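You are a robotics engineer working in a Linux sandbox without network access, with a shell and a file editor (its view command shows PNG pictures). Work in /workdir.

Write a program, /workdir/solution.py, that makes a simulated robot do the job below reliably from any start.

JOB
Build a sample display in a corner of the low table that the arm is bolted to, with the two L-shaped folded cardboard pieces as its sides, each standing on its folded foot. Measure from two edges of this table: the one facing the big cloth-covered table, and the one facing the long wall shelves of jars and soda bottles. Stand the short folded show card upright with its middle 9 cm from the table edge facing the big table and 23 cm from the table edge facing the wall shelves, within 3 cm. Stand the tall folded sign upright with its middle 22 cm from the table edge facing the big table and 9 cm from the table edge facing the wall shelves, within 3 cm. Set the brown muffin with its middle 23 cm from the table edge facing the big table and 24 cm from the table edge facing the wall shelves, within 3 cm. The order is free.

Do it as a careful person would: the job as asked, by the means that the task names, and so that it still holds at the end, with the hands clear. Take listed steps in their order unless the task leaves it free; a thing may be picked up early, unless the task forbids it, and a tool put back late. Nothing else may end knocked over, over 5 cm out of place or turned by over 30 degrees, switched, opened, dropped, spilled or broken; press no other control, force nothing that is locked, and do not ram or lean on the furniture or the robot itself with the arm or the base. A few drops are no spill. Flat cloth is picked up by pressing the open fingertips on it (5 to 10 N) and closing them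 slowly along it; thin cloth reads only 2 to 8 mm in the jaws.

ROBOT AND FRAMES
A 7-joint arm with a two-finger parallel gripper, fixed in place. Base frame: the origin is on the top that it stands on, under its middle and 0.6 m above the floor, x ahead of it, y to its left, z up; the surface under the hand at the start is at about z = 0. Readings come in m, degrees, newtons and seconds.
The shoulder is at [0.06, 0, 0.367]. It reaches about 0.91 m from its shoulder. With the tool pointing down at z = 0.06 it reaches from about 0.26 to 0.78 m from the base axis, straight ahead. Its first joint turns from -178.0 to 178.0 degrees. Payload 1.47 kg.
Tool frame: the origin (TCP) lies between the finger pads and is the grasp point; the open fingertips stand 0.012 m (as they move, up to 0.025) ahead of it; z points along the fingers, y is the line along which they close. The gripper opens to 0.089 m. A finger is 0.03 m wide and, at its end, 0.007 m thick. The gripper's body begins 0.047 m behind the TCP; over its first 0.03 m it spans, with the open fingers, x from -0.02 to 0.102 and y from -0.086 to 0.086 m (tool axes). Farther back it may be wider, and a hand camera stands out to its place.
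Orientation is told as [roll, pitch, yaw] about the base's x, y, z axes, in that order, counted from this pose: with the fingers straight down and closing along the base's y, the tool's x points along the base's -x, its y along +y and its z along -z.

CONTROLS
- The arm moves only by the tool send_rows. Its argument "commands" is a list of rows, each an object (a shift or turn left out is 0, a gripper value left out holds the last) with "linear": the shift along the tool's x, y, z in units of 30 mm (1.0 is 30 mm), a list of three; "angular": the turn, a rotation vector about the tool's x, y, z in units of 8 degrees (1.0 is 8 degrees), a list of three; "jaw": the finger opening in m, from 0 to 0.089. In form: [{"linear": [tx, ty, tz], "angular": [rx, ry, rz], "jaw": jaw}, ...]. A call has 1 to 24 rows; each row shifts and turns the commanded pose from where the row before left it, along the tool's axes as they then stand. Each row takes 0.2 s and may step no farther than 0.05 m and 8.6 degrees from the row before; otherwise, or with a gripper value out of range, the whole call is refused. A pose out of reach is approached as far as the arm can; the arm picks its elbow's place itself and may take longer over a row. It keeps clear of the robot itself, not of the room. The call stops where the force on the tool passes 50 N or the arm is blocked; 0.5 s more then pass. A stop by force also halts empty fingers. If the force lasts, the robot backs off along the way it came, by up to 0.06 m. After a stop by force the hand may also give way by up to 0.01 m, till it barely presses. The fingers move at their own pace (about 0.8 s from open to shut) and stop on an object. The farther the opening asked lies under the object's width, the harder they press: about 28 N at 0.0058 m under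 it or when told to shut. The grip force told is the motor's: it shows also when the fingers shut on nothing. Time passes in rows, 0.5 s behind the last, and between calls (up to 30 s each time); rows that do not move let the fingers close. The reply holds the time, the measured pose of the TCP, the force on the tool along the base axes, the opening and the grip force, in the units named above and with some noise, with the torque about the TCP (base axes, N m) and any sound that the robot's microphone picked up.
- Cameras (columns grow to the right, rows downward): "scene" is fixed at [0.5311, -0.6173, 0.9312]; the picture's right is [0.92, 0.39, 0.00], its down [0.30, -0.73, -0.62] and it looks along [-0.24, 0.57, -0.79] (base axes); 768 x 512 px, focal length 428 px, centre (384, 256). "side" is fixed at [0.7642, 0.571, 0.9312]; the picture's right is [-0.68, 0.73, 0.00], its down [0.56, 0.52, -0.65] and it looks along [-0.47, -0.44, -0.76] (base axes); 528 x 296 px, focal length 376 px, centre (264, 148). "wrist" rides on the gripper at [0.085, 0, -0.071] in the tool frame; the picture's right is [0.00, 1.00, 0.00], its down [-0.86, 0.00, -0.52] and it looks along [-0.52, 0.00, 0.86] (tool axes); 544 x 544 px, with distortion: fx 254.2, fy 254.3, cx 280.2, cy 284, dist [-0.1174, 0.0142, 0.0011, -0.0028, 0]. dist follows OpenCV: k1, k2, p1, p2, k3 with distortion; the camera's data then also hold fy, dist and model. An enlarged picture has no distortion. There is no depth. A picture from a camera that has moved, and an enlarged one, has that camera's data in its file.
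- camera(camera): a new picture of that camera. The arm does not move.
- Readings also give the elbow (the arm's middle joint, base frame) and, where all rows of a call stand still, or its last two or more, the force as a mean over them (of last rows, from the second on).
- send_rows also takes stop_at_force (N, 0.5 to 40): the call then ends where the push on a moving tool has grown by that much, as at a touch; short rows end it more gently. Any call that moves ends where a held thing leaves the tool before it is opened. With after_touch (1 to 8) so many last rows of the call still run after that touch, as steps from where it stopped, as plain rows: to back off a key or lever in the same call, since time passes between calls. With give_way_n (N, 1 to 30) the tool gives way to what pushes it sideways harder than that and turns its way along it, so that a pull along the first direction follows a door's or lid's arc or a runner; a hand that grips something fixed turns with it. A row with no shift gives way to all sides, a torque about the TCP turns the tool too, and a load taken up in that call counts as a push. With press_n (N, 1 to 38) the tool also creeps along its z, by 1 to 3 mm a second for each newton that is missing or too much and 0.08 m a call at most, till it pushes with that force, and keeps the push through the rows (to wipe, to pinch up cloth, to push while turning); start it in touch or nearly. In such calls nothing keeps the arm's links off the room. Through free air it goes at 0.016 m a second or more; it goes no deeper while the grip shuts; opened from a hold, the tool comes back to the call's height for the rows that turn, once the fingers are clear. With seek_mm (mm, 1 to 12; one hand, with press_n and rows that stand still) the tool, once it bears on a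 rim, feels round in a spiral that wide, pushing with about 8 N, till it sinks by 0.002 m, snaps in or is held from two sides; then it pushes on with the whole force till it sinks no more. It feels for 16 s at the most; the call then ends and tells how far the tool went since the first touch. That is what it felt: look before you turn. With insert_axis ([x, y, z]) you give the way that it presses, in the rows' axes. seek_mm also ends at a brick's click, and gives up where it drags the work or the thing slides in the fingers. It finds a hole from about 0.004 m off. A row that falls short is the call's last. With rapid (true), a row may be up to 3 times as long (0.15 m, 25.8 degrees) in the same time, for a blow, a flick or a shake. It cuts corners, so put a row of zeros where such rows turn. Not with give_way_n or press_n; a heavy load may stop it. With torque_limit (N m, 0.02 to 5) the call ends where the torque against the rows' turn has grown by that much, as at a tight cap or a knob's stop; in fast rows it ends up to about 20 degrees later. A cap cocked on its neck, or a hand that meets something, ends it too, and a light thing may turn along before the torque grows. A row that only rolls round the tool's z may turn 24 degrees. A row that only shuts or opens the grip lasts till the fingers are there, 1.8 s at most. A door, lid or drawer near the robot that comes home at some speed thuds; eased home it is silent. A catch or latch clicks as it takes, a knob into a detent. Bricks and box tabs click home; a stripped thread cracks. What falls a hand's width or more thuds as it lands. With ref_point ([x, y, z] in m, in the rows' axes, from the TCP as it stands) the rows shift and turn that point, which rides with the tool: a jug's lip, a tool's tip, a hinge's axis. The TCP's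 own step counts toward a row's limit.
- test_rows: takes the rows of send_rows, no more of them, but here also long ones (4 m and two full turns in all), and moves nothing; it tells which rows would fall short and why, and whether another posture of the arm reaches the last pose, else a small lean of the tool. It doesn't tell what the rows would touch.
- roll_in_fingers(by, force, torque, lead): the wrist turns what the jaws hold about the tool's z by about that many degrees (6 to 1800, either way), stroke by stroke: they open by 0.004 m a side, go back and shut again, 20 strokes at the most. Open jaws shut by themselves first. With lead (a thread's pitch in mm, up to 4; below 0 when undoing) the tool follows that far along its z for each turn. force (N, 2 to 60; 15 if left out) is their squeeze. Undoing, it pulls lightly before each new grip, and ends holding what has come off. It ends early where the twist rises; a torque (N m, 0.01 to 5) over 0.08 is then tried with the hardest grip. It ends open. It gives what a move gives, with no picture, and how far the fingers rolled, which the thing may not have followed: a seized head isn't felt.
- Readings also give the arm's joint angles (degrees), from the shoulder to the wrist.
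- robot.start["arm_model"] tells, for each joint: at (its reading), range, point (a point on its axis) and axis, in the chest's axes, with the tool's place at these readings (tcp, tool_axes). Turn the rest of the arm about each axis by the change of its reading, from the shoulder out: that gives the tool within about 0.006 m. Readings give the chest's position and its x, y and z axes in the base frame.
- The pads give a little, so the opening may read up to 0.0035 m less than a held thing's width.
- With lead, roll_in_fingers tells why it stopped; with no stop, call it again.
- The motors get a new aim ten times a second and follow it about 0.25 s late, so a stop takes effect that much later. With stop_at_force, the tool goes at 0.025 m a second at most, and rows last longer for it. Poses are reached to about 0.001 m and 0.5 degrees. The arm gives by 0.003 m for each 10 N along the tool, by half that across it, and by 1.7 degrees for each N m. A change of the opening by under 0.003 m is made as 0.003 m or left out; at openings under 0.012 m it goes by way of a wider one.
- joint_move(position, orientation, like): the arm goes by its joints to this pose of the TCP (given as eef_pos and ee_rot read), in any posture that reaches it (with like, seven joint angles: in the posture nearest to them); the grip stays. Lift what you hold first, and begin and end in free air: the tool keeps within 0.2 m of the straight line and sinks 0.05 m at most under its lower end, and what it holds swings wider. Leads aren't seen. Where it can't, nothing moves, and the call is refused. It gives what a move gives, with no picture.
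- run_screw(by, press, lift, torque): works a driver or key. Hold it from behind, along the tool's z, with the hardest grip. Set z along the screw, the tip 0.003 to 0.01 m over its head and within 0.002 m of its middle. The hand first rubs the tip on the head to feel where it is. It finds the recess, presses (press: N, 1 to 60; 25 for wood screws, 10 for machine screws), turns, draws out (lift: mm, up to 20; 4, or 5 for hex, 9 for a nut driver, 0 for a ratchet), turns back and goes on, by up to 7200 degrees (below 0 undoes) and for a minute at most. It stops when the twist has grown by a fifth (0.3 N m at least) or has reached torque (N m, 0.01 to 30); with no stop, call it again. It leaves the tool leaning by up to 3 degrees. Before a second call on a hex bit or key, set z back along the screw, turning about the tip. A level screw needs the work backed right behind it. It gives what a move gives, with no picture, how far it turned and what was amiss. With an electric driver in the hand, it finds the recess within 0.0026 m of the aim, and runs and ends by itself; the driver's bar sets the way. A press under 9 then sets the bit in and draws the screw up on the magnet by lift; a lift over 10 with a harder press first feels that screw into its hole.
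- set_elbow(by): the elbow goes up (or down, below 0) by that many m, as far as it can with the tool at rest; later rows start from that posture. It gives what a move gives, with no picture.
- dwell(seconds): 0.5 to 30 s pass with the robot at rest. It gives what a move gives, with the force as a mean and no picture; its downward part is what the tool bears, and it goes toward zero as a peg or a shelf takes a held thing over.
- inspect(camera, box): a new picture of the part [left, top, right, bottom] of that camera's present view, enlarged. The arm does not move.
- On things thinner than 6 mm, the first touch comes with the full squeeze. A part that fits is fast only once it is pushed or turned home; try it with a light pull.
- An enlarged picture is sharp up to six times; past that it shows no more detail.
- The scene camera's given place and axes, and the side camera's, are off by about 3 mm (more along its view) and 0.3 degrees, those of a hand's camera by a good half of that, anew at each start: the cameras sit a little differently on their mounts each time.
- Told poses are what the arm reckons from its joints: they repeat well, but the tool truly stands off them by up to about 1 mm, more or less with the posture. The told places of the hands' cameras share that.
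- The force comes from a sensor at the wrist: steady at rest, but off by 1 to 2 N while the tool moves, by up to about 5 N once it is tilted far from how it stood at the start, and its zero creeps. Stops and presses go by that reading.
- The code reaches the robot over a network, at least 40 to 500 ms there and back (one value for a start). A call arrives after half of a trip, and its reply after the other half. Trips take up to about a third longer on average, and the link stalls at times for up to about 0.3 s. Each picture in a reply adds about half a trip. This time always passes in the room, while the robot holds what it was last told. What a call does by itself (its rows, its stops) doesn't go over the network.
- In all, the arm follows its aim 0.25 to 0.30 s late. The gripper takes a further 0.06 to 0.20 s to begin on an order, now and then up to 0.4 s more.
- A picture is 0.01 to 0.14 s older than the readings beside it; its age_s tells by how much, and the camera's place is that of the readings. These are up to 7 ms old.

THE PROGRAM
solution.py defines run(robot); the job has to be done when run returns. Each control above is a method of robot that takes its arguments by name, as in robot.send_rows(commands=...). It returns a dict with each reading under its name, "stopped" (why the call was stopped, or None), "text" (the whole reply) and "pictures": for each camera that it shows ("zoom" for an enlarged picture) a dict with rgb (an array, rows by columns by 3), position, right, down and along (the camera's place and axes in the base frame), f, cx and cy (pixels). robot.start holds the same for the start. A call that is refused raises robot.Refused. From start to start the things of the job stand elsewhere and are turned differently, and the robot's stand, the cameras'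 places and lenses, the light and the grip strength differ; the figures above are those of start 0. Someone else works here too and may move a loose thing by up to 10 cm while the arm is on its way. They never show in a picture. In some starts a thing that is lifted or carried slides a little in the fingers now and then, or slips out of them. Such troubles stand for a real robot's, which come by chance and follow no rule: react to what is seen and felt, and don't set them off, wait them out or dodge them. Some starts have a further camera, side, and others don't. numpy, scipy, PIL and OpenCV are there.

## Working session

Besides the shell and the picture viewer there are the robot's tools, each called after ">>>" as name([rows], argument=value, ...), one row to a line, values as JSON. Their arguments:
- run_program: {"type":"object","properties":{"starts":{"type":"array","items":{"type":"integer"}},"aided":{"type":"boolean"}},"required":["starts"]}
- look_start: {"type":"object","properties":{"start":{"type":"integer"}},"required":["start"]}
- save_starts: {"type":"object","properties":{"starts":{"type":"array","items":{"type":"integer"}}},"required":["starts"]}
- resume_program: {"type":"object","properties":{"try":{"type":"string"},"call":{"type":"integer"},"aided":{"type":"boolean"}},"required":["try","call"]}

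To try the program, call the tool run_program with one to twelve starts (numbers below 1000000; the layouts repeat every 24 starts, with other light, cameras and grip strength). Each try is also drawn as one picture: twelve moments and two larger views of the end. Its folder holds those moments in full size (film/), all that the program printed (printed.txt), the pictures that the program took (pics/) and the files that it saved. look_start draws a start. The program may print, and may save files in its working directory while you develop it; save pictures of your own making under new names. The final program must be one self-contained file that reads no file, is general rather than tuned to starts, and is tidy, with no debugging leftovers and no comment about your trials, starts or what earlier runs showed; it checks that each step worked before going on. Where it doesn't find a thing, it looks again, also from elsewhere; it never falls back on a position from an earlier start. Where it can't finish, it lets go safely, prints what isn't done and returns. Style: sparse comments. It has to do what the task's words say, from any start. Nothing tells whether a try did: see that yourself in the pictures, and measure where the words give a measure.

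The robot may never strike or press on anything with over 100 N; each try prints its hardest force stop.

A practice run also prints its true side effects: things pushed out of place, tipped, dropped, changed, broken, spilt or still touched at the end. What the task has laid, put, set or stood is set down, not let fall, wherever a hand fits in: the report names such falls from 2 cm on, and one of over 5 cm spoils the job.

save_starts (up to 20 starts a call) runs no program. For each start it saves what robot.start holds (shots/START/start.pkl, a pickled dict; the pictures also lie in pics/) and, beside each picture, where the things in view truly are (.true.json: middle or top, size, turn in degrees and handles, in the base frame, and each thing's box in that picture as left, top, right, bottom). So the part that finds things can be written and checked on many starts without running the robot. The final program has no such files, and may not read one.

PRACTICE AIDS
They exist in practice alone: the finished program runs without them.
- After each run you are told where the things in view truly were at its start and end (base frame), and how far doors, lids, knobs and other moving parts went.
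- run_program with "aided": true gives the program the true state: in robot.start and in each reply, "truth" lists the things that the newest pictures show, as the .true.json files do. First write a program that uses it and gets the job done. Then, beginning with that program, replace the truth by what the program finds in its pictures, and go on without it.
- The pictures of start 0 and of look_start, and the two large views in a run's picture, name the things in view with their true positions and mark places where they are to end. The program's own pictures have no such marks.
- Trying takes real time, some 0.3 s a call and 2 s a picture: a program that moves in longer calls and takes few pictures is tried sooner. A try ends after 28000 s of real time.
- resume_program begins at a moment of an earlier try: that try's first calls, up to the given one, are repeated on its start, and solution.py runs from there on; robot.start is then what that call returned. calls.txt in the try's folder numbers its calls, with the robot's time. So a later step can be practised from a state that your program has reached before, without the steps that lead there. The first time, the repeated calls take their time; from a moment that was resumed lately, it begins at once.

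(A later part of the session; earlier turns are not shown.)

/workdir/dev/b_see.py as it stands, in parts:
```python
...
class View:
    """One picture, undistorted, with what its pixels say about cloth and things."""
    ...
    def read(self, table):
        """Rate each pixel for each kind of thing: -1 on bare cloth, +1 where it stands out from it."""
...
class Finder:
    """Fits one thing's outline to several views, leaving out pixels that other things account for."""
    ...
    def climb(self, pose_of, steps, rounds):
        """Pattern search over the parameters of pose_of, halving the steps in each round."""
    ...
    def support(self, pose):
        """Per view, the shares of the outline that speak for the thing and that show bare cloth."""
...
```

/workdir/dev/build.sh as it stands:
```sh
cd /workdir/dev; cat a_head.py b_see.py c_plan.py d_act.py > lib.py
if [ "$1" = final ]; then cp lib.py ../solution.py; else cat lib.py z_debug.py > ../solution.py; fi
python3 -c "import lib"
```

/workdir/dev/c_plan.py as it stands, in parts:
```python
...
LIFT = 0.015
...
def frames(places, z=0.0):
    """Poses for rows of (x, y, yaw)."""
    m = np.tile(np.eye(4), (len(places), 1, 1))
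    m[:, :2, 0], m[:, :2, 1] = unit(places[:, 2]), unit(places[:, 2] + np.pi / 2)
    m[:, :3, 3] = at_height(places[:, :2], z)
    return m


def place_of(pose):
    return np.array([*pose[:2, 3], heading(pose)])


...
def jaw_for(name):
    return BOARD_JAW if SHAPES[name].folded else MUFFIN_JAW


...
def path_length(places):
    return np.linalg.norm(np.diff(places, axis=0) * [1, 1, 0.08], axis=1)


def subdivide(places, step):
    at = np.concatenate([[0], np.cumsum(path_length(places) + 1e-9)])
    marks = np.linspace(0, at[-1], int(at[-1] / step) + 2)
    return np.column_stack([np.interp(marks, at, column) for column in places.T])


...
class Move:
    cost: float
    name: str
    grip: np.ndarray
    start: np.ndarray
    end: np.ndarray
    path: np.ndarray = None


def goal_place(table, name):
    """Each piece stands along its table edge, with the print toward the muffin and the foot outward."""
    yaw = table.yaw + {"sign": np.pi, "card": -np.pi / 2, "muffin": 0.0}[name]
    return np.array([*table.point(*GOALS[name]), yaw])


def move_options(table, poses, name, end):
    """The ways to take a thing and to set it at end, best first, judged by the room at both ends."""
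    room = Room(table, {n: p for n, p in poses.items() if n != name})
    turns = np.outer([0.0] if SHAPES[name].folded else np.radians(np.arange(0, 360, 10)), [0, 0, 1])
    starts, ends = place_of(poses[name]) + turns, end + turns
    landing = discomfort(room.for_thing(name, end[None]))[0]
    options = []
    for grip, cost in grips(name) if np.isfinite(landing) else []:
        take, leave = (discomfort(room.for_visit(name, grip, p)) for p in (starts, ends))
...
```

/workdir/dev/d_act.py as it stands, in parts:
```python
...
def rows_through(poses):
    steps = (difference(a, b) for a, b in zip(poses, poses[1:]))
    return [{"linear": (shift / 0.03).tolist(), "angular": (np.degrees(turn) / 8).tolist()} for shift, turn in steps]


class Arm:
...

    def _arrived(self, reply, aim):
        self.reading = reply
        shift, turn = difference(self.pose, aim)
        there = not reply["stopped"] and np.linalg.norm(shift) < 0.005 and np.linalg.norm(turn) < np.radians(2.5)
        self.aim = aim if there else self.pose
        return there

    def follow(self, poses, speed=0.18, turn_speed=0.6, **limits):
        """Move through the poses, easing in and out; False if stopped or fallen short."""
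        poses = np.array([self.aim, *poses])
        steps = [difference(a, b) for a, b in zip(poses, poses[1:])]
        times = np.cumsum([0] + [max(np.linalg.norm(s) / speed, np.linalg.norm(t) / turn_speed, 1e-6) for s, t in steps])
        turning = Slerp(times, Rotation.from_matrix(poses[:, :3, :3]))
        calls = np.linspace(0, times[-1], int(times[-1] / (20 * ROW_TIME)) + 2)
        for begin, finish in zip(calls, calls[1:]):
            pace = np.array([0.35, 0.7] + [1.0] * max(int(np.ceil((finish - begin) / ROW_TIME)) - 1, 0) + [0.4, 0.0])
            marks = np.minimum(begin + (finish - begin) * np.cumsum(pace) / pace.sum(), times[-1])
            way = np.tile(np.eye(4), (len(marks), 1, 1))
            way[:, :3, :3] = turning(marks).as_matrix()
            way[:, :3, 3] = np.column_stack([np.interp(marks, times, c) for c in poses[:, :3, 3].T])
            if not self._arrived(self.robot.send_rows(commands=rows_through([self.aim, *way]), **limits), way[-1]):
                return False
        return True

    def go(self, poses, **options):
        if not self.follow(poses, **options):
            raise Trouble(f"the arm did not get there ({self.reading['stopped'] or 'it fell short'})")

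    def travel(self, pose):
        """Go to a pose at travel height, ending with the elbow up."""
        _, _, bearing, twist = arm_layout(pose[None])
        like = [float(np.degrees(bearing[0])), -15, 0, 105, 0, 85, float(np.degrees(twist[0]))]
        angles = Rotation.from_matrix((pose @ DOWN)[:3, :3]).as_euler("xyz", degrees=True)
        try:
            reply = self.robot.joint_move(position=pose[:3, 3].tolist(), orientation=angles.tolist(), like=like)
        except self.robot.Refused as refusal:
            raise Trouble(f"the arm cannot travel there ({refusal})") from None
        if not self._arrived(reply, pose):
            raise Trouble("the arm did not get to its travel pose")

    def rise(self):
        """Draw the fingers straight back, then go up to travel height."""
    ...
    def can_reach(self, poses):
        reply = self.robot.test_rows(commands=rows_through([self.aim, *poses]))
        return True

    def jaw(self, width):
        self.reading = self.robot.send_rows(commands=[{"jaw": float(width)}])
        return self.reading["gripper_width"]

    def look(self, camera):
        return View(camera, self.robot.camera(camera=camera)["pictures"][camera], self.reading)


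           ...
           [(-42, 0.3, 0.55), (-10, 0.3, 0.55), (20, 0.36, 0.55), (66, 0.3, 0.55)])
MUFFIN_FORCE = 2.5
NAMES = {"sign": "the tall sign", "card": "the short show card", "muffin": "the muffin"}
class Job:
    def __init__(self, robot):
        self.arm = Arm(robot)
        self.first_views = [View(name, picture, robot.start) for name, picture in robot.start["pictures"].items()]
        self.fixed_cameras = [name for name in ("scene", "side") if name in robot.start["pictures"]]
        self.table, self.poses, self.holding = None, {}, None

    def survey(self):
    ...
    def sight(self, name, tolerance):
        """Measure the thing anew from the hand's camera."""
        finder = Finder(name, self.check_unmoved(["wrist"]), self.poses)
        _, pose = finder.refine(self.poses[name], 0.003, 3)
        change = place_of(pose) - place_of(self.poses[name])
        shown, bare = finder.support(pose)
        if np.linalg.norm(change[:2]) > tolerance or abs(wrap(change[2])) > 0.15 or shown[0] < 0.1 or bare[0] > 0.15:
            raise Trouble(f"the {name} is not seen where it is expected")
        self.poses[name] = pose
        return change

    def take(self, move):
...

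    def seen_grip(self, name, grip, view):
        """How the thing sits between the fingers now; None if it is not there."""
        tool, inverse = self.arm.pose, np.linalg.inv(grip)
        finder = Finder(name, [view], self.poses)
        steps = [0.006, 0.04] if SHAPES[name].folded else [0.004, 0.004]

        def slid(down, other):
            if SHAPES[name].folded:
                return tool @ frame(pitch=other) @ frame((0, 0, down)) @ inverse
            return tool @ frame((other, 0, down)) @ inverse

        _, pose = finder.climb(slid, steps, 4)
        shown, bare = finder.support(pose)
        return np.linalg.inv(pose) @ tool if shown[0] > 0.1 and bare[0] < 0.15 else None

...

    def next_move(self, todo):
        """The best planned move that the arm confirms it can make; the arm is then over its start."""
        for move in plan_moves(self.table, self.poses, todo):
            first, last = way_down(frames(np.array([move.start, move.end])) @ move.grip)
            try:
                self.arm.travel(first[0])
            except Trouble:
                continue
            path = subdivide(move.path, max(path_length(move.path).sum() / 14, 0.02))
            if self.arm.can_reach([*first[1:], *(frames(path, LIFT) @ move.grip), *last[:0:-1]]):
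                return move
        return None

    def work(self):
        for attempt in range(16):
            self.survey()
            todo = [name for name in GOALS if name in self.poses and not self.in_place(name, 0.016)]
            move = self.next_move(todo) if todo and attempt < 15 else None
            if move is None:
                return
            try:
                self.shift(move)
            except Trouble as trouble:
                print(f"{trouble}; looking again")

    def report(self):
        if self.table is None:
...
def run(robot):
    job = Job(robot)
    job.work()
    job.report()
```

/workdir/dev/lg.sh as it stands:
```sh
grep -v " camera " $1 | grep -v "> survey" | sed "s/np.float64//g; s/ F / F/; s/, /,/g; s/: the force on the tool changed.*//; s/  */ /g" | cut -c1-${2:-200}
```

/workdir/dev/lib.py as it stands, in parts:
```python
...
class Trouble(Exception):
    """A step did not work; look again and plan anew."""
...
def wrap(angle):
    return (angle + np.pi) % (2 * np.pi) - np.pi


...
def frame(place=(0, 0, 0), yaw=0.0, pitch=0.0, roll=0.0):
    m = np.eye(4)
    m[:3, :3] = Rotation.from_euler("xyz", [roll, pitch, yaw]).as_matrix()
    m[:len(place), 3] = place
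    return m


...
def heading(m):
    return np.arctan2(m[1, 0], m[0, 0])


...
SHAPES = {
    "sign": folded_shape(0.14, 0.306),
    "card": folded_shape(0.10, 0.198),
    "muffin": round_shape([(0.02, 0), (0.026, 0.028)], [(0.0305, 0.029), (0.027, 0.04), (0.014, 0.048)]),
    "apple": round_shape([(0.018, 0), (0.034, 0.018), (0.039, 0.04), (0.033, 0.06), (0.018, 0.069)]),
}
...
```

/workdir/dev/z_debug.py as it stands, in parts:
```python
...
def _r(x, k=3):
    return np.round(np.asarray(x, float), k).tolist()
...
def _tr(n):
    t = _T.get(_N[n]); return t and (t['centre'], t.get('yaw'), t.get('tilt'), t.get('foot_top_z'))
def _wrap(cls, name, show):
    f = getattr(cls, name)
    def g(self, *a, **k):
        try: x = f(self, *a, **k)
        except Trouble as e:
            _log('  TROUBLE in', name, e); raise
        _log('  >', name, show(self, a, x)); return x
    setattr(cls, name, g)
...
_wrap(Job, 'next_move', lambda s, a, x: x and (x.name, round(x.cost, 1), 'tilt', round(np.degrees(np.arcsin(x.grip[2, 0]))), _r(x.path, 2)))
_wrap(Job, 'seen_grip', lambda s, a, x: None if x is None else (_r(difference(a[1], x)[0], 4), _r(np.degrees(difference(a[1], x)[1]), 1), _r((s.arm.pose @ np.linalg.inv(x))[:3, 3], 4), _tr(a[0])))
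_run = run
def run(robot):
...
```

```bash
cd /workdir/dev && cat b_see.py
```

```text
# ---------------------------------------------------------------- pictures

class View:
    """One picture, undistorted, with what its pixels say about cloth and things."""

    def __init__(self, name, picture, reading):
        rgb = np.ascontiguousarray(picture["rgb"][..., :3])
        self.position = np.array(picture["position"], float)
        self.axes = np.array([picture["right"], picture["down"], picture["along"]], float)
        self.f = float(picture["f"])
        self.centre = np.array([picture["cx"], picture["cy"]], float) - 0.5
        self.seen = np.ones(rgb.shape[:2], bool)
        if picture.get("dist") is not None:
            rgb = self._undistort(rgb, picture)
        self.rgb = cv2.GaussianBlur(rgb.astype(np.float32), (0, 0), 0.7)
        red, green, blue = cv2.split(self.rgb)
        self.teal = np.clip(np.minimum(green, blue) - red, 0, None)
        self.tint = self.teal / (np.minimum(green, blue) + 8)
        self.robot = self._robot_mask(name, reading)
        self.evidence = {}

    def _undistort(self, rgb, picture, grow=1.3):
        def lens(fy):
            return np.array([[self.f, 0, self.centre[0]], [0, fy, self.centre[1]], [0, 0, 1]])
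        h, w = rgb.shape[:2]
        old = lens(picture.get("fy", self.f))
        self.centre = self.centre * grow
        mx, my = cv2.initUndistortRectifyMap(old, np.array(picture["dist"], float), None, lens(self.f),
                                             (int(w * grow), int(h * grow)), cv2.CV_32F)
        self.seen = (mx > 1) & (mx < w - 2) & (my > 1) & (my < h - 2)
        return cv2.remap(rgb, mx, my, cv2.INTER_LINEAR, borderMode=cv2.BORDER_REPLICATE)

    def _robot_mask(self, name, reading):
        tool, jaw = tool_pose(reading), reading["gripper_width"]
        parts = [box(*PLATE), rings([(0.125, 0), (0.125, PLATE[2][0])])]
        balls = STAND_BALLS
        if name == "wrist":
            self.seen &= ~self.cover([moved(tool, box((-0.024, 0.024), (-0.055, 0.055), (-0.08, -0.045)))])
            for s in (-1, 1):
                reach = 0.027 - 0.013 * (jaw / OPEN) ** 2
                pad = box((-0.017, 0.017), (s * (jaw / 2 - 0.001), s * (jaw / 2 + 0.013)), (reach, -0.04))
                link = box((-0.017, 0.017), (s * jaw / 2, s * (jaw / 2 + 0.024)), (-0.015,))
                link = np.vstack([link, box((-0.015, 0.015), (s * 0.01, s * 0.09), (-0.055, -0.075))])
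                parts += [moved(tool, pad), moved(tool, link)]
        else:
            hand, elbow = hand_balls(jaw), np.array(reading["elbow"])
            hand[:, :3] = moved(tool, hand[:, :3])
            wrist = moved(tool, np.array([0, 0, -0.25]))
            balls = np.vstack([balls, hand, chain(SHOULDER, elbow, 0.11, 6), chain(elbow, wrist, 0.11, 8)])
        mask = self.cover(parts).astype(np.uint8)
        for ball in balls:
            depth = (ball[:3] - self.position) @ self.axes[2]
            if depth > 2 * ball[3]:
                u, v = self.pixel(ball[:3])
                cv2.circle(mask, (int(u), int(v)), int(1.1 * self.f * ball[3] / depth), 1, -1)
        return cv2.dilate(mask, np.ones((5, 5), np.uint8)) > 0

    def pixel(self, points):
        q = (points - self.position) @ self.axes.T
        return np.clip(self.centre + self.f * q[..., :2] / np.maximum(q[..., 2:], 0.003), -2e4, 2e4)

    def sample(self, image, points, outside=0.0):
        uv = self.pixel(points).astype(np.float32)
        rows = uv.reshape(-1, uv.shape[-2], 2)
        values = cv2.remap(image, rows, None, cv2.INTER_LINEAR, borderValue=(outside,) * 4)
        return values.reshape(uv.shape[:-1] + image.shape[2:])

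    def where_seen(self, image):
        return np.where(self.seen & ~self.robot, image, np.nan).astype(np.float32)

    def outline(self, parts):
        """The pixels that convex parts cover, as a window of the picture and a mask in it."""
        corners = [self.pixel(p) for p in parts]
        size = self.seen.shape[::-1]
        low = np.clip(np.vstack(corners).min(0), 0, size).astype(int)
        high = np.clip(np.vstack(corners).max(0) + 2, 0, size).astype(int)
        mask = np.zeros((high - low)[::-1], np.uint8)
        if mask.size:
            for c in corners:
                cv2.fillConvexPoly(mask, cv2.convexHull(np.round((c - low) * 8).astype(np.int32)), 1, shift=3)
        return np.s_[low[1]:high[1], low[0]:high[0]], mask.view(bool)

    def cover(self, parts):
        window, mask = self.outline(parts)
        full = np.zeros_like(self.seen)
        full[window] = mask
        return full

    def read(self, table):
        """Rate each pixel for each kind of thing: -1 on bare cloth, +1 where it stands out from it."""
        self.on_table = table.cover(self) & self.seen & ~self.robot
        cloth = self.on_table & (self.tint > 0.45)
        if cloth.sum() < 500:
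            cloth = self.tint >= np.percentile(self.tint, 98)
        tint, light = np.median(self.tint[cloth]), np.median(self.rgb[cloth].max(1))
        red, green, blue = cv2.split(self.rgb / light)
        bright = np.maximum(np.maximum(red, green), blue)
        self.cloth = ramp(self.tint / tint, 0.62, 0.86) * ramp(bright, 0.25, 0.4) * self.seen
        other = (1 - self.cloth) * np.where(self.on_table, 1.0, 0.0)
        brown = ramp(bright, 0.62, 0.48) * ramp(self.tint / tint, 0.55, 0.35)
        warm = ramp((red - blue) / (red + 0.05), 0.15, 0.35) * ramp(red, 0.3, 0.45)
        clear = self.seen & ~self.robot
        self.evidence = {"sign": other - self.cloth, "card": other - self.cloth,
                         "muffin": brown * self.on_table - np.maximum(self.cloth, 0.5 * (1 - brown) * clear),
                         "apple": warm * clear - self.cloth}
        self.evidence = {name: e.astype(np.float32) for name, e in self.evidence.items()}
        self.clear = clear.astype(np.float32)
        self.light = light
        self.weight = (100 * np.clip(np.linalg.norm(self.position - at_height(table.centre)), 0.4, 0.85) / self.f) ** 2
        return self


def ramp(x, zero, one):
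    return np.clip((x - zero) / (one - zero), 0, 1)


# ---------------------------------------------------------------- the table

@dataclass
class Table:
    """Side 0 faces the big table; seen from above, the shelves are a quarter turn clockwise, at side 1."""
    yaw: float
    reach: np.ndarray

    @property
    def normals(self):
        return unit(self.yaw - np.arange(4) * np.pi / 2)

    @property
    def centre(self):
        return (self.reach[:2] - self.reach[2:]) / 2 @ self.normals[:2]

    def inset(self, xy):
        return self.reach - xy @ self.normals.T

    def point(self, from_big_table, from_shelves):
        return (self.reach[:2] - [from_big_table, from_shelves]) @ self.normals[:2]

    def cover(self, view):
        v, u = np.indices(view.seen.shape)
        rays = np.stack([(u - view.centre[0]) / view.f, (v - view.centre[1]) / view.f, np.ones(u.shape)], -1)
        rays = rays @ view.axes
        hits = view.position[:2] + rays[..., :2] * view.position[2] / np.maximum(-rays[..., 2:], 1e-6)
        return self.inset(hits).min(-1) > 0.006


def rough_table(views):
    """The square that best fits the outline of the bright cloth."""
    cell, half, n = 0.01, int(TABLE_SIZE.mean() / 0.02), 100
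    ticks = np.arange(-n, n + 1) * cell
    grid = at_height(np.stack(np.meshgrid(ticks, ticks), -1))
    maps = np.array([v.sample(v.where_seen(v.teal / (np.percentile(v.teal, 95) + 1)), grid, np.nan) for v in views])
    count = np.maximum(np.isfinite(maps).sum(0), 1)
    gy, gx = (np.clip(np.nan_to_num(np.gradient(maps, axis=k)), -0.2, 0.2).sum(0) / np.sqrt(count) for k in (1, 2))
    cloth = np.nansum(np.minimum(maps, 0.7), 0) / count
    fits = []
    for yaw in np.radians(np.arange(0, 90, 1.5)):
        turn = cv2.getRotationMatrix2D((n, n), np.degrees(yaw), 1)
        (c, s), side = unit(yaw), 2 * half + 1
        fill, du, dv = (cv2.warpAffine(m, turn, cloth.shape) for m in (cloth, gx * c + gy * s, gy * c - gx * s))
        score = cv2.blur(fill, (side, side))
        for step, axis in ((cv2.blur(du, (1, side)), 1), (cv2.blur(dv, (side, 1)), 0)):
            for sign in (1, -1):
                edge = ndimage.maximum_filter1d(np.sqrt(np.clip(sign * step, 0, None)), 3, axis)
                score += np.roll(edge, sign * half, axis)
        score = score[n - half:n + half, n - half:n + half]
        j, i = np.unravel_index(score.argmax(), score.shape)
        fits.append((score[j, i], yaw, (i - half) * cell, (j - half) * cell))
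    _, yaw, u, v = max(fits)
    return Table(yaw, np.array([u, -v, -u, v]) + TABLE_SIZE.mean() / 2)


def find_table(views):
    """Measure the edges and tell which one faces the big table; None if that is not clear."""
    rough = rough_table(views)
    middle, half = rough.centre, TABLE_SIZE.mean() / 2
    along, across = np.linspace(-0.33, 0.33, 67), np.arange(-0.04, 0.0405, 0.001)
    teal = [v.where_seen(v.teal / (np.percentile(v.teal, 95) + 1)) for v in views]

    def strip(normal, depths):
        return at_height(middle + depths[:, None, None] * normal + along[:, None] * [-normal[1], normal[0]])

    fits = []
    for yaw in rough.yaw + np.radians(np.arange(-2.5, 2.6, 0.25)):
        drops = []
        for normal in Table(yaw, rough.reach).normals:
            values = np.array([v.sample(t, strip(normal, half + across), np.nan) for v, t in zip(views, teal)])
            drops.append(np.clip(np.nan_to_num(values[:, :-6] - values[:, 6:]), -0.3, 0.3).mean((0, 2)))
        fits.append((np.max(drops, 1).sum(), yaw, np.max(drops, 1), across[3:-3][np.argmax(drops, 1)]))
    _, yaw, strength, offsets = max(fits, key=lambda fit: fit[0])
    normals = Table(yaw, rough.reach).normals
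    reach = normals @ middle + half + offsets
    beyond = []
    for normal in normals:
        points = strip(normal, np.linspace(0.55, 0.75, 8))
        values = np.array([v.sample(v.where_seen(v.tint > 0.5), points, np.nan) for v in views])
        beyond.append(np.nansum(values) / (np.isfinite(values).sum() + 100))
    first, second = np.argsort(beyond)[::-1][:2]
    if beyond[first] < 0.1 + 2 * beyond[second] or np.roll(strength, -first)[:2].min() < 0.04:
        return None
    near = np.roll(reach, -first)[:2] - CLOTH_OVERHANG
    return Table(yaw - first * np.pi / 2, np.concatenate([near, TABLE_SIZE - near]))


# ---------------------------------------------------------------- the things

class Finder:
    """Fits one thing's outline to several views, leaving out pixels that other things account for."""

    def __init__(self, name, views, others):
        self.shape, self.views, self.evidence = SHAPES[name], views, []
        for view in views:
            evidence = view.evidence[name].copy()
            for other, pose in others.items():
                if other != name:
                    taken = view.cover([moved(pose, p) for p in SHAPES[other].parts])
                    taken = cv2.dilate(taken.astype(np.uint8), np.ones((5, 5), np.uint8)) > 0
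                    evidence[taken] = -view.cloth[taken]
            self.evidence.append(evidence)

    def score(self, pose):
        """Roughly the area in square centimetres that speaks for this pose, summed over the views."""
        parts = [moved(pose, p) for p in self.shape.parts]
        total = 0.0
        for view, evidence in zip(self.views, self.evidence):
            window, mask = view.outline(parts)
            edges = self._edge_length(view, pose)[0] if self.shape.folded else 0.0
            total += (evidence[window][mask].sum() + 4 * edges) * view.weight
        return total

    def _edge_length(self, view, pose):
        """How many pixels of the piece's edges lie on a change of colour, and how many there are."""
        ends = view.pixel(moved(pose, self.shape.edges))
        run = ends[:, 1] - ends[:, 0]
        length = np.linalg.norm(run, axis=1) + 1e-6
        normal = (1.5 * run[:, ::-1] * [1, -1] / length[:, None])[:, None]
        line = ends[:, :1] + np.linspace(0.04, 0.96, 20)[:, None] * run[:, None]
        left, right = (cv2.remap(view.rgb, (line + s * normal).astype(np.float32), None, cv2.INTER_LINEAR)
                       for s in (1, -1))
        clear = cv2.remap(view.clear, line.astype(np.float32), None, cv2.INTER_NEAREST)
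        change = np.tanh(np.abs(left - right).max(-1) / (0.25 * view.light))
        length = np.minimum(length, 500)
        return (change * clear).mean(1) @ length, length.sum()

    def climb(self, pose_of, steps, rounds):
        """Pattern search over the parameters of pose_of, halving the steps in each round."""
        n = len(steps)
        moves = [m for m in itertools.product((0, 1, -1), repeat=n) if 0 < np.abs(m).sum() <= 2]
        x, best = np.zeros(n), self.score(pose_of(*np.zeros(n)))
        for k in range(rounds):
            for _ in range(8):
                start = x
                for move in moves:
                    trial = x + np.multiply(move, steps) / 2 ** k
                    score = self.score(pose_of(*trial))
                    if score > best:
                        x, best = trial, score
                if x is start:
                    break
        return best, pose_of(*x)

    def refine(self, pose, step=0.004, rounds=4):
        steps = [step, step, 15 * step][:3 if self.shape.folded else 2]
        return self.climb(lambda x, y, turn=0.0: frame(pose[:2, 3]) @ frame((x, y), turn) @ frame(-pose[:2, 3]) @ pose,
                          steps, rounds)

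    def search(self, table):
        """The best standing pose anywhere on the table, after its score."""
        cell, rise, pad = 0.006, 0.015, 16
        ticks = np.arange(-92 - pad, 93 + pad) * cell
        grid = table.centre + np.stack(np.meshgrid(ticks, ticks), -1)
        points = self.shape.points * [0.85, 0.95, 0.97]
        volume = np.array([sum(v.sample(e, at_height(grid, z)) for v, e in zip(self.views, self.evidence))
                           for z in np.arange(0, self.shape.height + rise, rise)])
        n = len(ticks) - 2 * pad
        grid = grid[pad:-pad, pad:-pad]
        yaws = np.radians(np.arange(0, 360, 10)) if self.shape.folded else [0.0]
        votes = np.zeros((len(yaws), n, n), np.float32)
        for vote, yaw in zip(votes, yaws):
            cells = np.round(moved(frame(yaw=yaw), points) / [cell, cell, rise]).astype(int) + [pad, pad, 0]
            for i, j, k in cells:
                vote += volume[k, j:j + n, i:i + n] * (1 if k else 2)
        votes[:, table.inset(grid).min(-1) < 0] = -np.inf
        peaks = np.argwhere((votes == ndimage.maximum_filter(votes, 5, mode="wrap")) & np.isfinite(votes))
        peaks = peaks[np.argsort(-votes[tuple(peaks.T)])[:40]]
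        poses = sorted((frame(grid[j, i], yaws[k]) for k, j, i in peaks), key=self.score, reverse=True)
        rough = [self.refine(pose, 0.008, 2) for pose in poses[:5]]
        return self.refine(max(rough, key=lambda fit: fit[0])[1], 0.002, 2)

    def support(self, pose):
        """Per view, the shares of the outline that speak for the thing and that show bare cloth."""
        shares = []
        for view, evidence in zip(self.views, self.evidence):
            window, mask = view.outline([moved(pose, p) for p in self.shape.parts])
            inner = cv2.erode(mask.astype(np.uint8), np.ones((3, 3), np.uint8)) > 0 if mask.size else mask
            size = inner.sum() + 60
            shown = (evidence[window][inner] > 0.5).sum() / size
            if self.shape.folded:
                sharp, length = self._edge_length(view, pose)
                shown = (shown + sharp / length) / 2
            shares.append((shown, view.cloth[window][inner].sum() / size))
        return np.array(shares).T


def find_things(views, table):
    """Poses of the things that the views clearly show standing on the table."""
    readings = []
    for order in (("sign", "card"), ("card", "sign")):
        total, poses = 0.0, {}
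        for name in order:
            score, poses[name] = Finder(name, views, poses).search(table)
            total += score
        readings.append((total, poses))
    poses = max(readings, key=lambda reading: reading[0])[1]
    for name in ("muffin", "apple"):
        poses[name] = Finder(name, views, poses).search(table)[1]
    found = {}
    for name, pose in poses.items():
        shown, bare = Finder(name, views, poses).support(pose)
        if (shown > 0.2).sum() >= 2 and np.sort(bare)[-2] < 0.12 and bare.max() < 0.35:
            found[name] = pose
    return found
```

```bash
cd /workdir && ls runs | tail -5; sh dev/lg.sh runs/006_start17/log.txt 170 | head -70
```

```text
005_start23
005_start7
005_start8
005_start9
006_start17
1 send_ 7 t 2.1 [0.463,-0.007,0.355] [-0.1,0.0,0.0] F[0.4,0.0,0.0] w 0.0887 g 0.0 q [73,-35,-61,125,-31,76,-155] 
2 send_ 7 t 4.3 [0.462,-0.008,0.48] [-0.1,0.0,0.0] F[0.0,-0.6,0.1] w 0.0887 g 0.1 q [75,-32,-55,105,-26,94,-157] 
3 joint 0 t 8.5 [0.464,-0.114,0.5] [-0.2,0.2,164.2] F[0.0,-0.7,0.1] w 0.0887 g 0.0 q [-14,-10,-2,99,0,91,0] 
5 joint 0 t 10.5 [0.342,-0.312,0.5] [0.0,-0.1,132.3] F[0.1,-0.4,0.4] w 0.0887 g 0.1 q [-47,-10,0,99,0,91,0] 
7 joint 0 t 13.3 [0.136,-0.413,0.5] [0.1,0.0,100.2] F[0.3,-0.2,0.0] w 0.0887 g 0.0 q [-79,-10,-1,99,0,91,0] 
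11 joint 0 t 21.8 [0.411,-0.174,0.48] [-10.6,14.9,177.2] F[0.3,-0.7,0.4] w 0.0887 g 0.1 q [-24,-23,-10,118,13,78,-34] 
12 test {'stopped': None,'text': 'every row is in reach','every row is in reach': '','pictures': {}}
 > next_move ('sign',(3.5),'tilt',15,[[0.43,-0.15,3.14],[0.41,-0.49,3.14]])
13 send_ 1 0.055 t 24.2 [0.412,-0.173,0.48] [-10.5,14.9,177.3] F[0.5,-0.6,0.3] w 0.0547 g 0.1 q [-24,-23,-10,118,13,78,-33] 
16 send_ 7 t 27.3 [0.411,-0.174,0.36] [-10.6,14.9,177.3] F[-0.2,-0.4,0.0] w 0.0547 g 0.1 q [-23,-22,-11,136,15,59,-38] 
17 send_ 4 t 28.9 [0.412,-0.173,0.345] [-10.6,14.9,177.3] F[0.1,-0.9,0.1] w 0.0547 g 0.2 q [-23,-22,-11,138,15,57,-39] 
 > sight ('sign',[-0.0007,0.0015,0.0],[0.429,-0.144,180.0],([0.431,-0.147,0.153],180.0,0,[0.0,0.307]))
19 send_ 4 t 31.0 [0.411,-0.172,0.346] [-10.6,14.9,177.3] F[-0.1,-0.4,0.1] w 0.0547 g 0.0 q [-23,-22,-11,138,15,57,-39] 
20 send_ 17 5 t 35.2 [0.429,-0.16,0.279] [-10.6,14.9,177.3] F[0.1,-0.3,0.6] w 0.0547 g 0.0 q [-20,-15,-10,144,20,44,-42] 
 > sight ('sign',[0.0007,-0.0008,-0.0225],[0.43,-0.145,178.711],([0.431,-0.147,0.153],180.0,0,[0.0,0.307]))
22 send_ 1 0.016 t 37.1 [0.429,-0.16,0.279] [-10.5,14.8,177.3] F[0.4,0.0,-0.1] w 0.016 g 0.0 q [-20,-15,-10,144,19,44,-42] 
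23 send_ 1 0.0 t 38.5 [0.429,-0.16,0.279] [-10.3,14.8,177.3] F[0.2,-0.2,-0.1] w 0.0029 g 25.1 q [-20,-15,-10,144,19,44,-42] 
24 send_ 4 t 40.2 [0.429,-0.16,0.295] [-10.4,14.8,177.3] F[0.2,-0.1,-0.7] w 0.0029 g 25.1 q [-20,-16,-10,142,18,47,-40] 
 > seen_grip ([0.0,-0.0,-0.0157],[-0.0,0.6,0.0],[0.4303,-0.142,0.0006],([0.431,-0.146,0.169],180.0,0,[0.016,0.323]))
26 send_ 5 t 42.5 [0.426,-0.16,0.303] [-10.7,15.2,177.2] F[0.1,-0.5,-0.7] w 0.0029 g 25.3 q [-20,-18,-10,142,18,48,-40] 
27 send_ 10 3 t 45.3 [0.426,-0.16,0.287] [-10.2,15.5,177.4] F[0.0,-0.1,-0.8] w 0.0029 g 25.1 q [-20,-17,-10,144,19,45,-42] 
28 send_ 1 0.055 t 46.9 [0.426,-0.16,0.287] [-10.2,15.5,177.4] F[-0.2,0.1,0.0] w 0.0553 g 0.0 q [-20,-17,-10,144,19,45,-41] 
29 send_ 7 t 49.1 [0.407,-0.172,0.354] [-10.2,15.5,177.4] F[0.2,-0.4,0.2] w 0.0553 g 0.0 q [-22,-24,-11,138,14,57,-39] 
30 send_ 7 t 51.3 [0.407,-0.171,0.481] [-10.1,15.5,177.3] F[0.6,-0.3,0.0] w 0.0553 g 0.0 q [-22,-25,-11,119,12,77,-33] 
31 joint 0 t 52.9 [0.464,-0.116,0.5] [0.0,0.3,164.2] F[0.2,0.0,0.3] w 0.0553 g 0.0 q [-20,-10,3,99,1,90,-1] 
33 joint 0 t 55.1 [0.341,-0.312,0.5] [-0.3,0.0,131.8] F[0.3,-0.7,-0.1] w 0.0553 g 0.1 q [-46,-10,-2,99,0,91,0] 
35 joint 0 t 57.9 [0.133,-0.413,0.5] [0.1,0.1,100.1] F[0.1,-0.2,0.0] w 0.0553 g 0.0 q [-76,-10,-3,99,-1,91,0] 
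39 joint 0 t 66.2 [0.412,-0.176,0.48] [-10.6,14.7,177.2] F[0.0,-0.3,0.3] w 0.0553 g 0.0 q [-23,-23,-10,117,13,78,-34] 
40 test {'stopped': None,'text': 'every row is in reach','every row is in reach': '','pictures': {}}
 > next_move ('sign',(3.5),'tilt',15,[[0.43,-0.15,3.14],[0.41,-0.49,3.14]])
41 send_ 1 0.055 t 68.2 [0.412,-0.176,0.48] [-10.6,14.7,177.2] F[0.3,-0.6,0.3] w 0.0553 g 0.1 q [-23,-23,-10,117,13,78,-34] 
44 send_ 7 t 71.4 [0.412,-0.175,0.359] [-10.3,14.9,177.4] F[0.2,-0.5,0.2] w 0.0553 g 0.0 q [-23,-22,-11,136,14,59,-39] 
45 send_ 4 t 73.0 [0.412,-0.175,0.346] [-10.4,14.9,177.4] F[0.6,0.2,-0.3] w 0.0553 g 0.1 q [-22,-22,-11,138,15,57,-39] 
 > sight ('sign',[0.0007,0.0008,0.0],[0.431,-0.147,180.0],([0.431,-0.149,0.153],180.0,0,[0.0,0.307]))
47 send_ 4 t 75.1 [0.413,-0.175,0.346] [-10.3,14.9,177.4] F[0.6,0.2,-0.2] w 0.0553 g 0.0 q [-22,-21,-11,138,15,57,-39] 
48 send_ 17 5 t 79.2 [0.43,-0.163,0.28] [-10.4,14.9,177.4] F[-0.2,-0.9,0.1] w 0.0553 g 0.1 q [-20,-14,-11,143,19,44,-42] 
 > sight ('sign',[-0.0007,0.0,-6.2607],[0.43,-0.147,-178.711],([0.431,-0.149,0.153],180.0,0,[0.0,0.307]))
50 send_ 1 0.016 t 81.4 [0.431,-0.163,0.28] [-10.3,14.9,177.4] F[0.2,-1.0,0.3] w 0.0163 g 0.1 q [-20,-14,-11,143,19,44,-42] 
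51 send_ 1 0.0 t 82.8 [0.431,-0.163,0.28] [-10.4,14.9,177.4] F[0.4,-0.9,0.0] w 0.0029 g 25.3 q [-20,-14,-11,143,19,44,-42] 
52 send_ 4 t 84.3 [0.43,-0.163,0.294] [-10.3,14.9,177.4] F[0.2,-0.4,-0.4] w 0.0029 g 24.6 q [-20,-16,-10,142,18,47,-41] 
 > seen_grip ([-0.0,-0.0,0.0015],[0.0,0.0,0.0],[0.4307,-0.148,0.0163],([0.431,-0.148,0.168],180.0,0,[0.014,0.321]))
54 send_ 11 t 87.8 [0.423,-0.28,0.293] [-10.3,14.9,177.4] F[0.3,-0.4,-0.9] w 0.0029 g 24.9 q [-24,-3,-20,128,21,53,-56] 
 > seen_grip ([-0.0,-0.0,-0.0038],[0.0,0.3,0.0],[0.4225,-0.2643,0.0115],([0.423,-0.265,0.167],180.0,0,[0.013,0.32]))
56 send_ 11 t 91.3 [0.413,-0.399,0.297] [-10.3,14.9,177.4] F[0.6,-0.2,-1.3] w 0.0029 g 24.8 q [-32,14,-25,107,27,63,-69] 
 > seen_grip ([0.0,-0.0,-0.006],[0.0,0.3,-0.0],[0.413,-0.3823,0.0096],([0.414,-0.384,0.17],180.0,0,[0.017,0.324]))
58 send_ 10 t 94.6 [0.404,-0.507,0.302] [-10.6,15.3,176.9] F[0.3,-0.6,-0.9] w 0.0029 g 25.0 q [-45,32,-25,80,32,75,-74] 
 > seen_grip ([-0.0,-0.0,-0.0037],[0.0,0.3,0.0],[0.4055,-0.4891,0.011],([0.405,-0.493,0.175],179.0,0,[0.021,0.329]))
60 send_ 4 t 96.6 [0.403,-0.508,0.298] [-10.6,15.3,176.9] F[0.2,-0.4,-0.7] w 0.0029 g 25.4 q [-45,33,-25,81,33,75,-75] 
61 send_ 10 3 t 99.4 [0.404,-0.508,0.282] [-10.2,15.6,177.0] F[0.1,-0.2,-0.6] w 0.0029 g 24.9 q [-44,33,-24,83,33,72,-76] 
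62 send_ 1 0.055 t 101.0 [0.404,-0.508,0.282] [-10.2,15.6,177.0] F[0.3,-0.4,0.6] w 0.0553 g 0.1 q [-44,33,-24,83,33,72,-76] 
63 send_ 7 t 103.2 [0.384,-0.52,0.35] [-10.1,15.6,177.0] F[0.5,-0.5,0.1] w 0.0553 g 0.0 q [-48,31,-25,74,31,82,-74] 
64 send_ 9 t 105.8 [0.314,-0.407,0.48] [-10.1,15.6,177.0] F[0.8,-0.3,0.0] w 0.0553 g 0.1 q [-41,2,-27,91,19,90,-67] 
65 joint 0 t 108.1 [0.132,-0.413,0.5] [0.0,0.0,100.0] F[0.0,-0.3,0.0] w 0.0553 g 0.1 q [-80,-10,0,99,0,91,0] 
67 joint 0 t 111.0 [0.34,-0.312,0.501] [0.1,-0.2,132.0] F[0.6,-0.6,0.4] w 0.0553 g 0.1 q [-52,-10,3,99,0,91,0] 
69 joint 0 t 113.0 [0.463,-0.116,0.5] [0.2,0.0,164.0] F[-0.2,-0.3,0.0] w 0.0553 g 0.1 q [-16,-10,0,99,0,91,0] 
73 joint 0 t 119.7 [0.284,-0.085,0.48] [0.1,-32.1,180.0] F[0.2,-0.7,0.4] w 0.0553 g 0.1 q [-44,-21,25,111,-4,118,-24] 
74 test {'stopped': None,'text': 'every row is in reach','every row is in reach': '','pictures': {}}
 > next_move ('muffin',(6.6),'tilt',-32,[[0.17,-0.06,3.14],[0.4,-0.34,3.49]])
75 send_ 1 0.084 t 121.4 [0.284,-0.085,0.48] [0.0,-32.1,179.9] F[0.2,-0.7,0.4] w 0.0844 g 0.0 q [-44,-21,25,111,-4,118,-24] 
78 send_ 7 t 124.5 [0.285,-0.085,0.36] [0.0,-32.1,-180.0] F[0.1,-0.3,0.3] w 0.0844 g 0.0 q [-42,-21,25,131,-2,99,-20] 
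80 send_ 13 t 128.3 [0.211,-0.057,0.096] [0.0,-32.1,-179.9] F[0.4,-0.1,0.4] w 0.0844 g 0.1 q [-42,3,29,163,-12,46,-3] 
 TROUBLE in sight the muffin is no longer where it was
82 send_ 1 0.084 t 129.8 [0.211,-0.057,0.096] [0.0,-32.1,-179.9] F[0.4,-0.2,0.5] w 0.0844 g 0.1 q [-42,2,29,163,-12,46,-3] 
83 send_ 7 t 132.0 [0.248,-0.056,0.155] [0.0,-32.1,-179.9] F[0.1,-0.5,0.3] w 0.0844 g 0.2 q [-40,-7,30,156,-3,61,-9] 
84 send_ 13 t 135.4 [0.29,-0.069,0.48] [0.1,-32.1,179.9] F[0.3,-0.8,0.4] w 0.0844 g 0.1 q [-42,-21,25,110,-2,119,-21] 
85 joint 0 t 137.0 [0.463,-0.116,0.5] [0.1,-0.2,164.1] F[0.1,-0.9,0.4] w 0.0844 g 0.1 q [-17,-10,0,99,0,91,0] 
87 joint 0 t 139.8 [0.342,-0.312,0.499] [-0.1,-0.1,131.8] F[0.3,-0.2,0.5] w 0.0844 g 0.0 q [-46,-10,-1,99,0,91,0] 
89 joint 0 t 141.8 [0.133,-0.413,0.5] [0.0,0.0,99.9] F[0.1,-0.7,-0.3] w 0.0844 g 0.1 q [-79,-10,-1,99,0,91,0] 
93 joint 0 t 149.9 [0.295,0.05,0.48] [-0.2,-24.0,-169.7] F[0.5,-0.5,0.3] w 0.0844 g 0.0 q [15,-24,-3,113,0,114,3] 
94 test {'stopped': None,'text': 'every row is in reach','every row is in reach': '','pictures': {}}
```

```bash
cd /workdir/dev && python3 - <<'EOF'
import re
s = open('d_act.py').read()

s = s.replace('''    def _arrived(self, reply, aim):''', '''    def _call(self, control, **arguments):
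        try:
            return getattr(self.robot, control)(**arguments)
        except self.robot.Refused as refusal:
            raise Trouble(f"the robot refused {control} ({refusal})") from None

    def _arrived(self, reply, aim):''')

s = s.replace('''            if not self._arrived(self.robot.send_rows(commands=rows_through([self.aim, *way]), **limits), way[-1]):''',
'''            if not self._arrived(self._call("send_rows", commands=rows_through([self.aim, *way]), **limits), way[-1]):''')

s = s.replace('''        try:
            reply = self.robot.joint_move(position=pose[:3, 3].tolist(), orientation=angles.tolist(), like=like)
        except self.robot.Refused as refusal:
            raise Trouble(f"the arm cannot travel there ({refusal})") from None
''', '''        reply = self._call("joint_move", position=pose[:3, 3].tolist(), orientation=angles.tolist(), like=like)
''')

s = s.replace('''        reply = self.robot.test_rows(commands=rows_through([self.aim, *poses]))
        return True

    def jaw(self, width):
        self.reading = self.robot.send_rows(commands=[{"jaw": float(width)}])
        return self.reading["gripper_width"]

    def look(self, camera):
        return View(camera, self.robot.camera(camera=camera)["pictures"][camera], self.reading)
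''', '''        return "every row is in reach" in self._call("test_rows", commands=rows_through([self.aim, *poses]))["text"]

    def jaw(self, width):
        self.reading = self._call("send_rows", commands=[{"jaw": float(width)}])
        return self.reading["gripper_width"]

    def upward_force(self):
        self.reading = self._call("dwell", seconds=0.8)
        return self.reading["contact_force"][2]

    def look(self, camera):
        return View(camera, self._call("camera", camera=camera)["pictures"][camera], self.reading)
''')

s = s.replace('''        change = place_of(pose) - place_of(self.poses[name])
        shown, bare = finder.support(pose)
        if np.linalg.norm(change[:2]) > tolerance or abs(wrap(change[2])) > 0.15 or shown[0] < 0.1 or bare[0] > 0.15:''',
'''        change = place_of(pose) - place_of(self.poses[name])
        change[2] = wrap(change[2])
        shown, bare = finder.support(pose)
        if np.linalg.norm(change[:2]) > tolerance or abs(change[2]) > 0.15 or shown[0] < 0.1 or bare[0] > 0.15:''')

a = s.index('    def seen_grip(')
b = s.index('    def next_move(')
s = s[:a] + '''    def seen_slide(self, move, view):
        """How far the thing has slid in the fingers since it was taken; None if it is not between them."""
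        tool, finder = self.arm.pose, Finder(move.name, [view], self.poses)
        steps = [0.006, 0.04] if SHAPES[move.name].folded else [0.004, 0.004]
        _, change = finder.climb(lambda *change: tool @ np.linalg.inv(move.slid_grip(move.slide + change)), steps, 4)
        shown, bare = finder.support(tool @ np.linalg.inv(move.slid_grip(move.slide + change)))
        return move.slide + change if shown[0] > 0.1 and bare[0] < 0.15 else None

    def carry(self, move):
        """Carry the thing low over the table, in stretches, watching how it sits in the fingers."""
        arm, name = self.arm, move.name
        path = subdivide(move.path, 0.01)
        path += np.linspace(1, 0, len(path))[:, None] * (move.start - path[0])
        for stretch in [path[:1]] + np.array_split(path[1:], len(path) // 17 + 1):
            arm.go(frames(stretch, LIFT) @ move.level_grip, speed=0.08, turn_speed=0.45)
            view = arm.look("wrist").read(self.table)
            slide = self.seen_slide(move, view)
            if slide is None or arm.reading["gripper_width"] < 0.001:
                raise Trouble(f"the {name} slipped out of the fingers")
            move.slide = slide
            if slide[0] > 0.02 or abs(slide[1]) > (0.2 if SHAPES[name].folded else 0.015):
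                raise Trouble(f"the {name} slid in the fingers")
            for other, pose in self.poses.items():
                if other != name and Finder(other, [view], {}).support(pose)[1][0] > 0.28:
                    raise Trouble(f"the {other} is no longer where it was")

    def set_down(self, move, place):
        """Level the thing, then lower it until the table bears it or the hand is below where it took it."""
        arm, grip = self.arm, move.level_grip
        arm.follow(frames(place[None], LIFT - 0.004) @ grip, speed=0.04, turn_speed=0.15)
        lowest = frames(place[None])[0] @ grip
        lowest[2, 3] = move.grip[2, 3] - (0.008 if SHAPES[move.name].folded else 0.002)
        hanging = arm.upward_force()
        for _ in range(4):
            if arm.follow([lowest], speed=0.01, stop_at_force=2.5) or arm.upward_force() > hanging + 0.7:
                return

    def shift(self, move):
        arm, place = self.arm, move.end
        try:
            self.take(move)
            self.carry(move)
        except Trouble:
            place = place_of(arm.aim @ np.linalg.inv(move.level_grip))
            raise
        finally:
            if self.holding and arm.reading["gripper_width"] > 0.001:
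                self.set_down(move, place)
            self.holding = None
            arm.jaw(jaw_for(move.name))
            arm.rise()

''' + s[b:]

s = s.replace('''            try:
                self.arm.travel(first[0])
            except Trouble:
                continue
            path = subdivide(move.path, max(path_length(move.path).sum() / 14, 0.02))
            if self.arm.can_reach([*first[1:], *(frames(path, LIFT) @ move.grip), *last[:0:-1]]):
                return move
        return None
''', '''            path = subdivide(move.path, max(path_length(move.path).sum() / 14, 0.02))
            if sum(np.allclose(first[-1], grasp, atol=0.03) for grasp in self.failed_grasps) >= 2:
                continue
            try:
                self.arm.travel(first[0])
                if self.arm.can_reach([*first[1:], *(frames(path, LIFT) @ move.grip), *last[:0:-1]]):
                    return move
            except Trouble as trouble:
                print(trouble)
        return None
''')
s = s.replace('''                print(f"{trouble}; looking again")
''', '''                print(f"{trouble}; looking again")
                self.failed_grasps.append(frames(move.start[None])[0] @ move.grip)
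''')
s = s.replace('''        self.table, self.poses, self.holding = None, {}, None
''', '''        self.table, self.poses, self.holding, self.failed_grasps = None, {}, None, []
''')
s = s.replace('''    job.work()
    job.report()''', '''    try:
        job.work()
    except Trouble as trouble:
        print(trouble)
    job.report()''')
open('d_act.py', 'w').write(s)

p = open('c_plan.py').read()
p = p.replace('''    path: np.ndarray = None

''', '''    path: np.ndarray = None
    slide: np.ndarray = (0.0, 0.0)

    def slid_grip(self, slide):
        """The grip after a slide: along the fingers, and a swing (pieces) or a shift (muffin) across them."""
        along, across = slide
        if SHAPES[self.name].folded:
            return self.grip @ frame((0, 0, -along)) @ frame(pitch=-across)
        return self.grip @ frame((-across, 0, -along))

    @property
    def level_grip(self):
        """The grip to move by: it makes up for as much of the slide as is safe to trust."""
        along, across = self.slide
        return self.slid_grip((np.clip(along - 0.005, 0, 0.012), np.clip(across, -0.3, 0.3)))

''', 1)
open('c_plan.py', 'w').write(p)

b = open('b_see.py').read()
b = b.replace("        return best, pose_of(*x)\n", "        return best, x\n")
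b = b.replace('''        steps = [step, step, 15 * step][:3 if self.shape.folded else 2]
        return self.climb(lambda x, y, turn=0.0: frame(pose[:2, 3]) @ frame((x, y), turn) @ frame(-pose[:2, 3]) @ pose,
                          steps, rounds)
''', '''        def nudged(x, y, turn=0.0):
            return frame(pose[:2, 3] + (x, y), heading(pose) + turn)
        score, change = self.climb(nudged, [step, step, 15 * step][:3 if self.shape.folded else 2], rounds)
        return score, nudged(*change)
''')
open('b_see.py', 'w').write(b)

z = open('z_debug.py').read()
a = z.index("_wrap(Job, 'seen_grip'"); e = z.index("_run = run")
z = z[:a] + "_wrap(Job, 'seen_slide', lambda s, a, x: (None if x is None else (_r(x, 4), _r((s.arm.pose @ np.linalg.inv(a[0].slid_grip(x)))[:3, 3], 4)), _tr(a[0].name)))\n" + z[e:]
open('z_debug.py', 'w').write(z)
EOF
sed -i 's/^MUFFIN_FORCE = 2.5/MUFFIN_FORCE = 2.2/' d_act.py
grep -n "move.slide + change" d_act.py; sh build.sh && echo ok
```

```text
197:        _, change = finder.climb(lambda *change: tool @ np.linalg.inv(move.slid_grip(move.slide + change)), steps, 4)
198:        shown, bare = finder.support(tool @ np.linalg.inv(move.slid_grip(move.slide + change)))
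199:        return move.slide + change if shown[0] > 0.1 and bare[0] < 0.15 else None
ok
```

```bash
cd /workdir/dev && python3 - <<'EOF'
s = open('d_act.py').read()
a = s.index('        tool, finder = self.arm.pose, Finder(move.name, [view], self.poses)')
b = s.index('    def carry(')
s = s[:a] + '''        def pose(*change):
            return tool @ np.linalg.inv(move.slid_grip(np.add(move.slide, change)))
        tool, finder = self.arm.pose, Finder(move.name, [view], self.poses)
        _, change = finder.climb(pose, [0.006, 0.04] if SHAPES[move.name].folded else [0.004, 0.004], 4)
        shown, bare = finder.support(pose(*change))
        return change + move.slide if shown[0] > 0.1 and bare[0] < 0.15 else None

''' + s[b:]
open('d_act.py', 'w').write(s)
EOF
sh build.sh && python3 t_see.py 2>&1 | tail -15
```

```text
0   tab -1 1 0.0 g 1.5 | si 1.2 0.2 (0.41 0.00) ca 2.4 1.1 (0.83 0.03) mu 1.2 (0.92 0.04) ap - (0.86 0.00) 3.0s
1   tab -1 1 0.0 g 1.5 | si 0.5 -0.7 (0.67 0.00) ca 2.5 -0.5 (0.82 0.04) mu 3.0 (0.82 0.02) ap - (0.83 0.01) 3.6s
10  tab 2 -2 0.0 g 2.8 | si 2.2 -1.7 (0.72 0.02) ca 1.0 1.4 (0.81 0.03) mu 1.4 (0.88 0.05) ap - (0.90 0.00) 2.9s
14  tab -1 -1 0.0 g 1.4 | si 1.1 -0.2 (0.78 0.01) ca 3.4 1.3 (0.85 0.04) mu 1.1 (0.80 0.04) ap 3.1 (0.82 0.01) 3.0s
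17  tab -1 1 0.0 g 1.4 | si 1.0 0.0 (0.88 0.00) ca 2.0 -0.3 (0.75 0.02) mu 2.8 (0.80 0.01) ap - (0.88 0.00) 3.3s
19  tab 4 -2 -0.2 g 2.3 | si 0.0 -0.9 (0.88 0.01) ca 2.2 0.9 (0.55 0.04) mu 1.4 (0.84 0.02) ap - (0.85 0.00) 3.3s
21  tab 2 2 0.0 g 2.8 | si 1.0 0.0 (0.51 0.00) ca 1.0 -1.5 (0.87 0.05) mu 2.2 (0.78 0.02) ap - (0.86 0.01) 3.2s
22  tab -2 2 0.2 g 0.4 | si 4.0 -0.7 (0.48 0.00) ca 1.3 1.2 (0.74 0.01) mu 2.0 (0.88 0.01) ap - (0.82 0.00) 3.3s
23  tab -2 3 0.0 g 3.6 | si 2.2 0.9 (0.61 0.00) ca 2.2 0.0 (0.84 0.06) mu 2.2 (0.84 0.03) ap 5.4 (0.87 0.00) 3.7s
7   tab -1 -0 0.3 g 1.9 | si 1.0 -0.6 (0.41 0.02) ca 2.2 -0.7 (0.88 0.08) mu 3.0 (0.82 0.13) ap - (0.86 0.07) 3.3s
8   tab 0 0 0.2 g 2.4 | si 2.1 0.2 (0.61 0.01) ca 1.9 -1.0 (0.86 0.03) mu 0.3 (0.86 0.05) ap - (0.83 0.01) 2.9s
9   tab 2 3 0.0 g 3.6 | si 1.4 -0.6 (0.57 0.00) ca 1.4 0.7 (0.87 0.08) mu 1.0 (0.82 0.03) ap - (0.87 0.00) 3.1s
```

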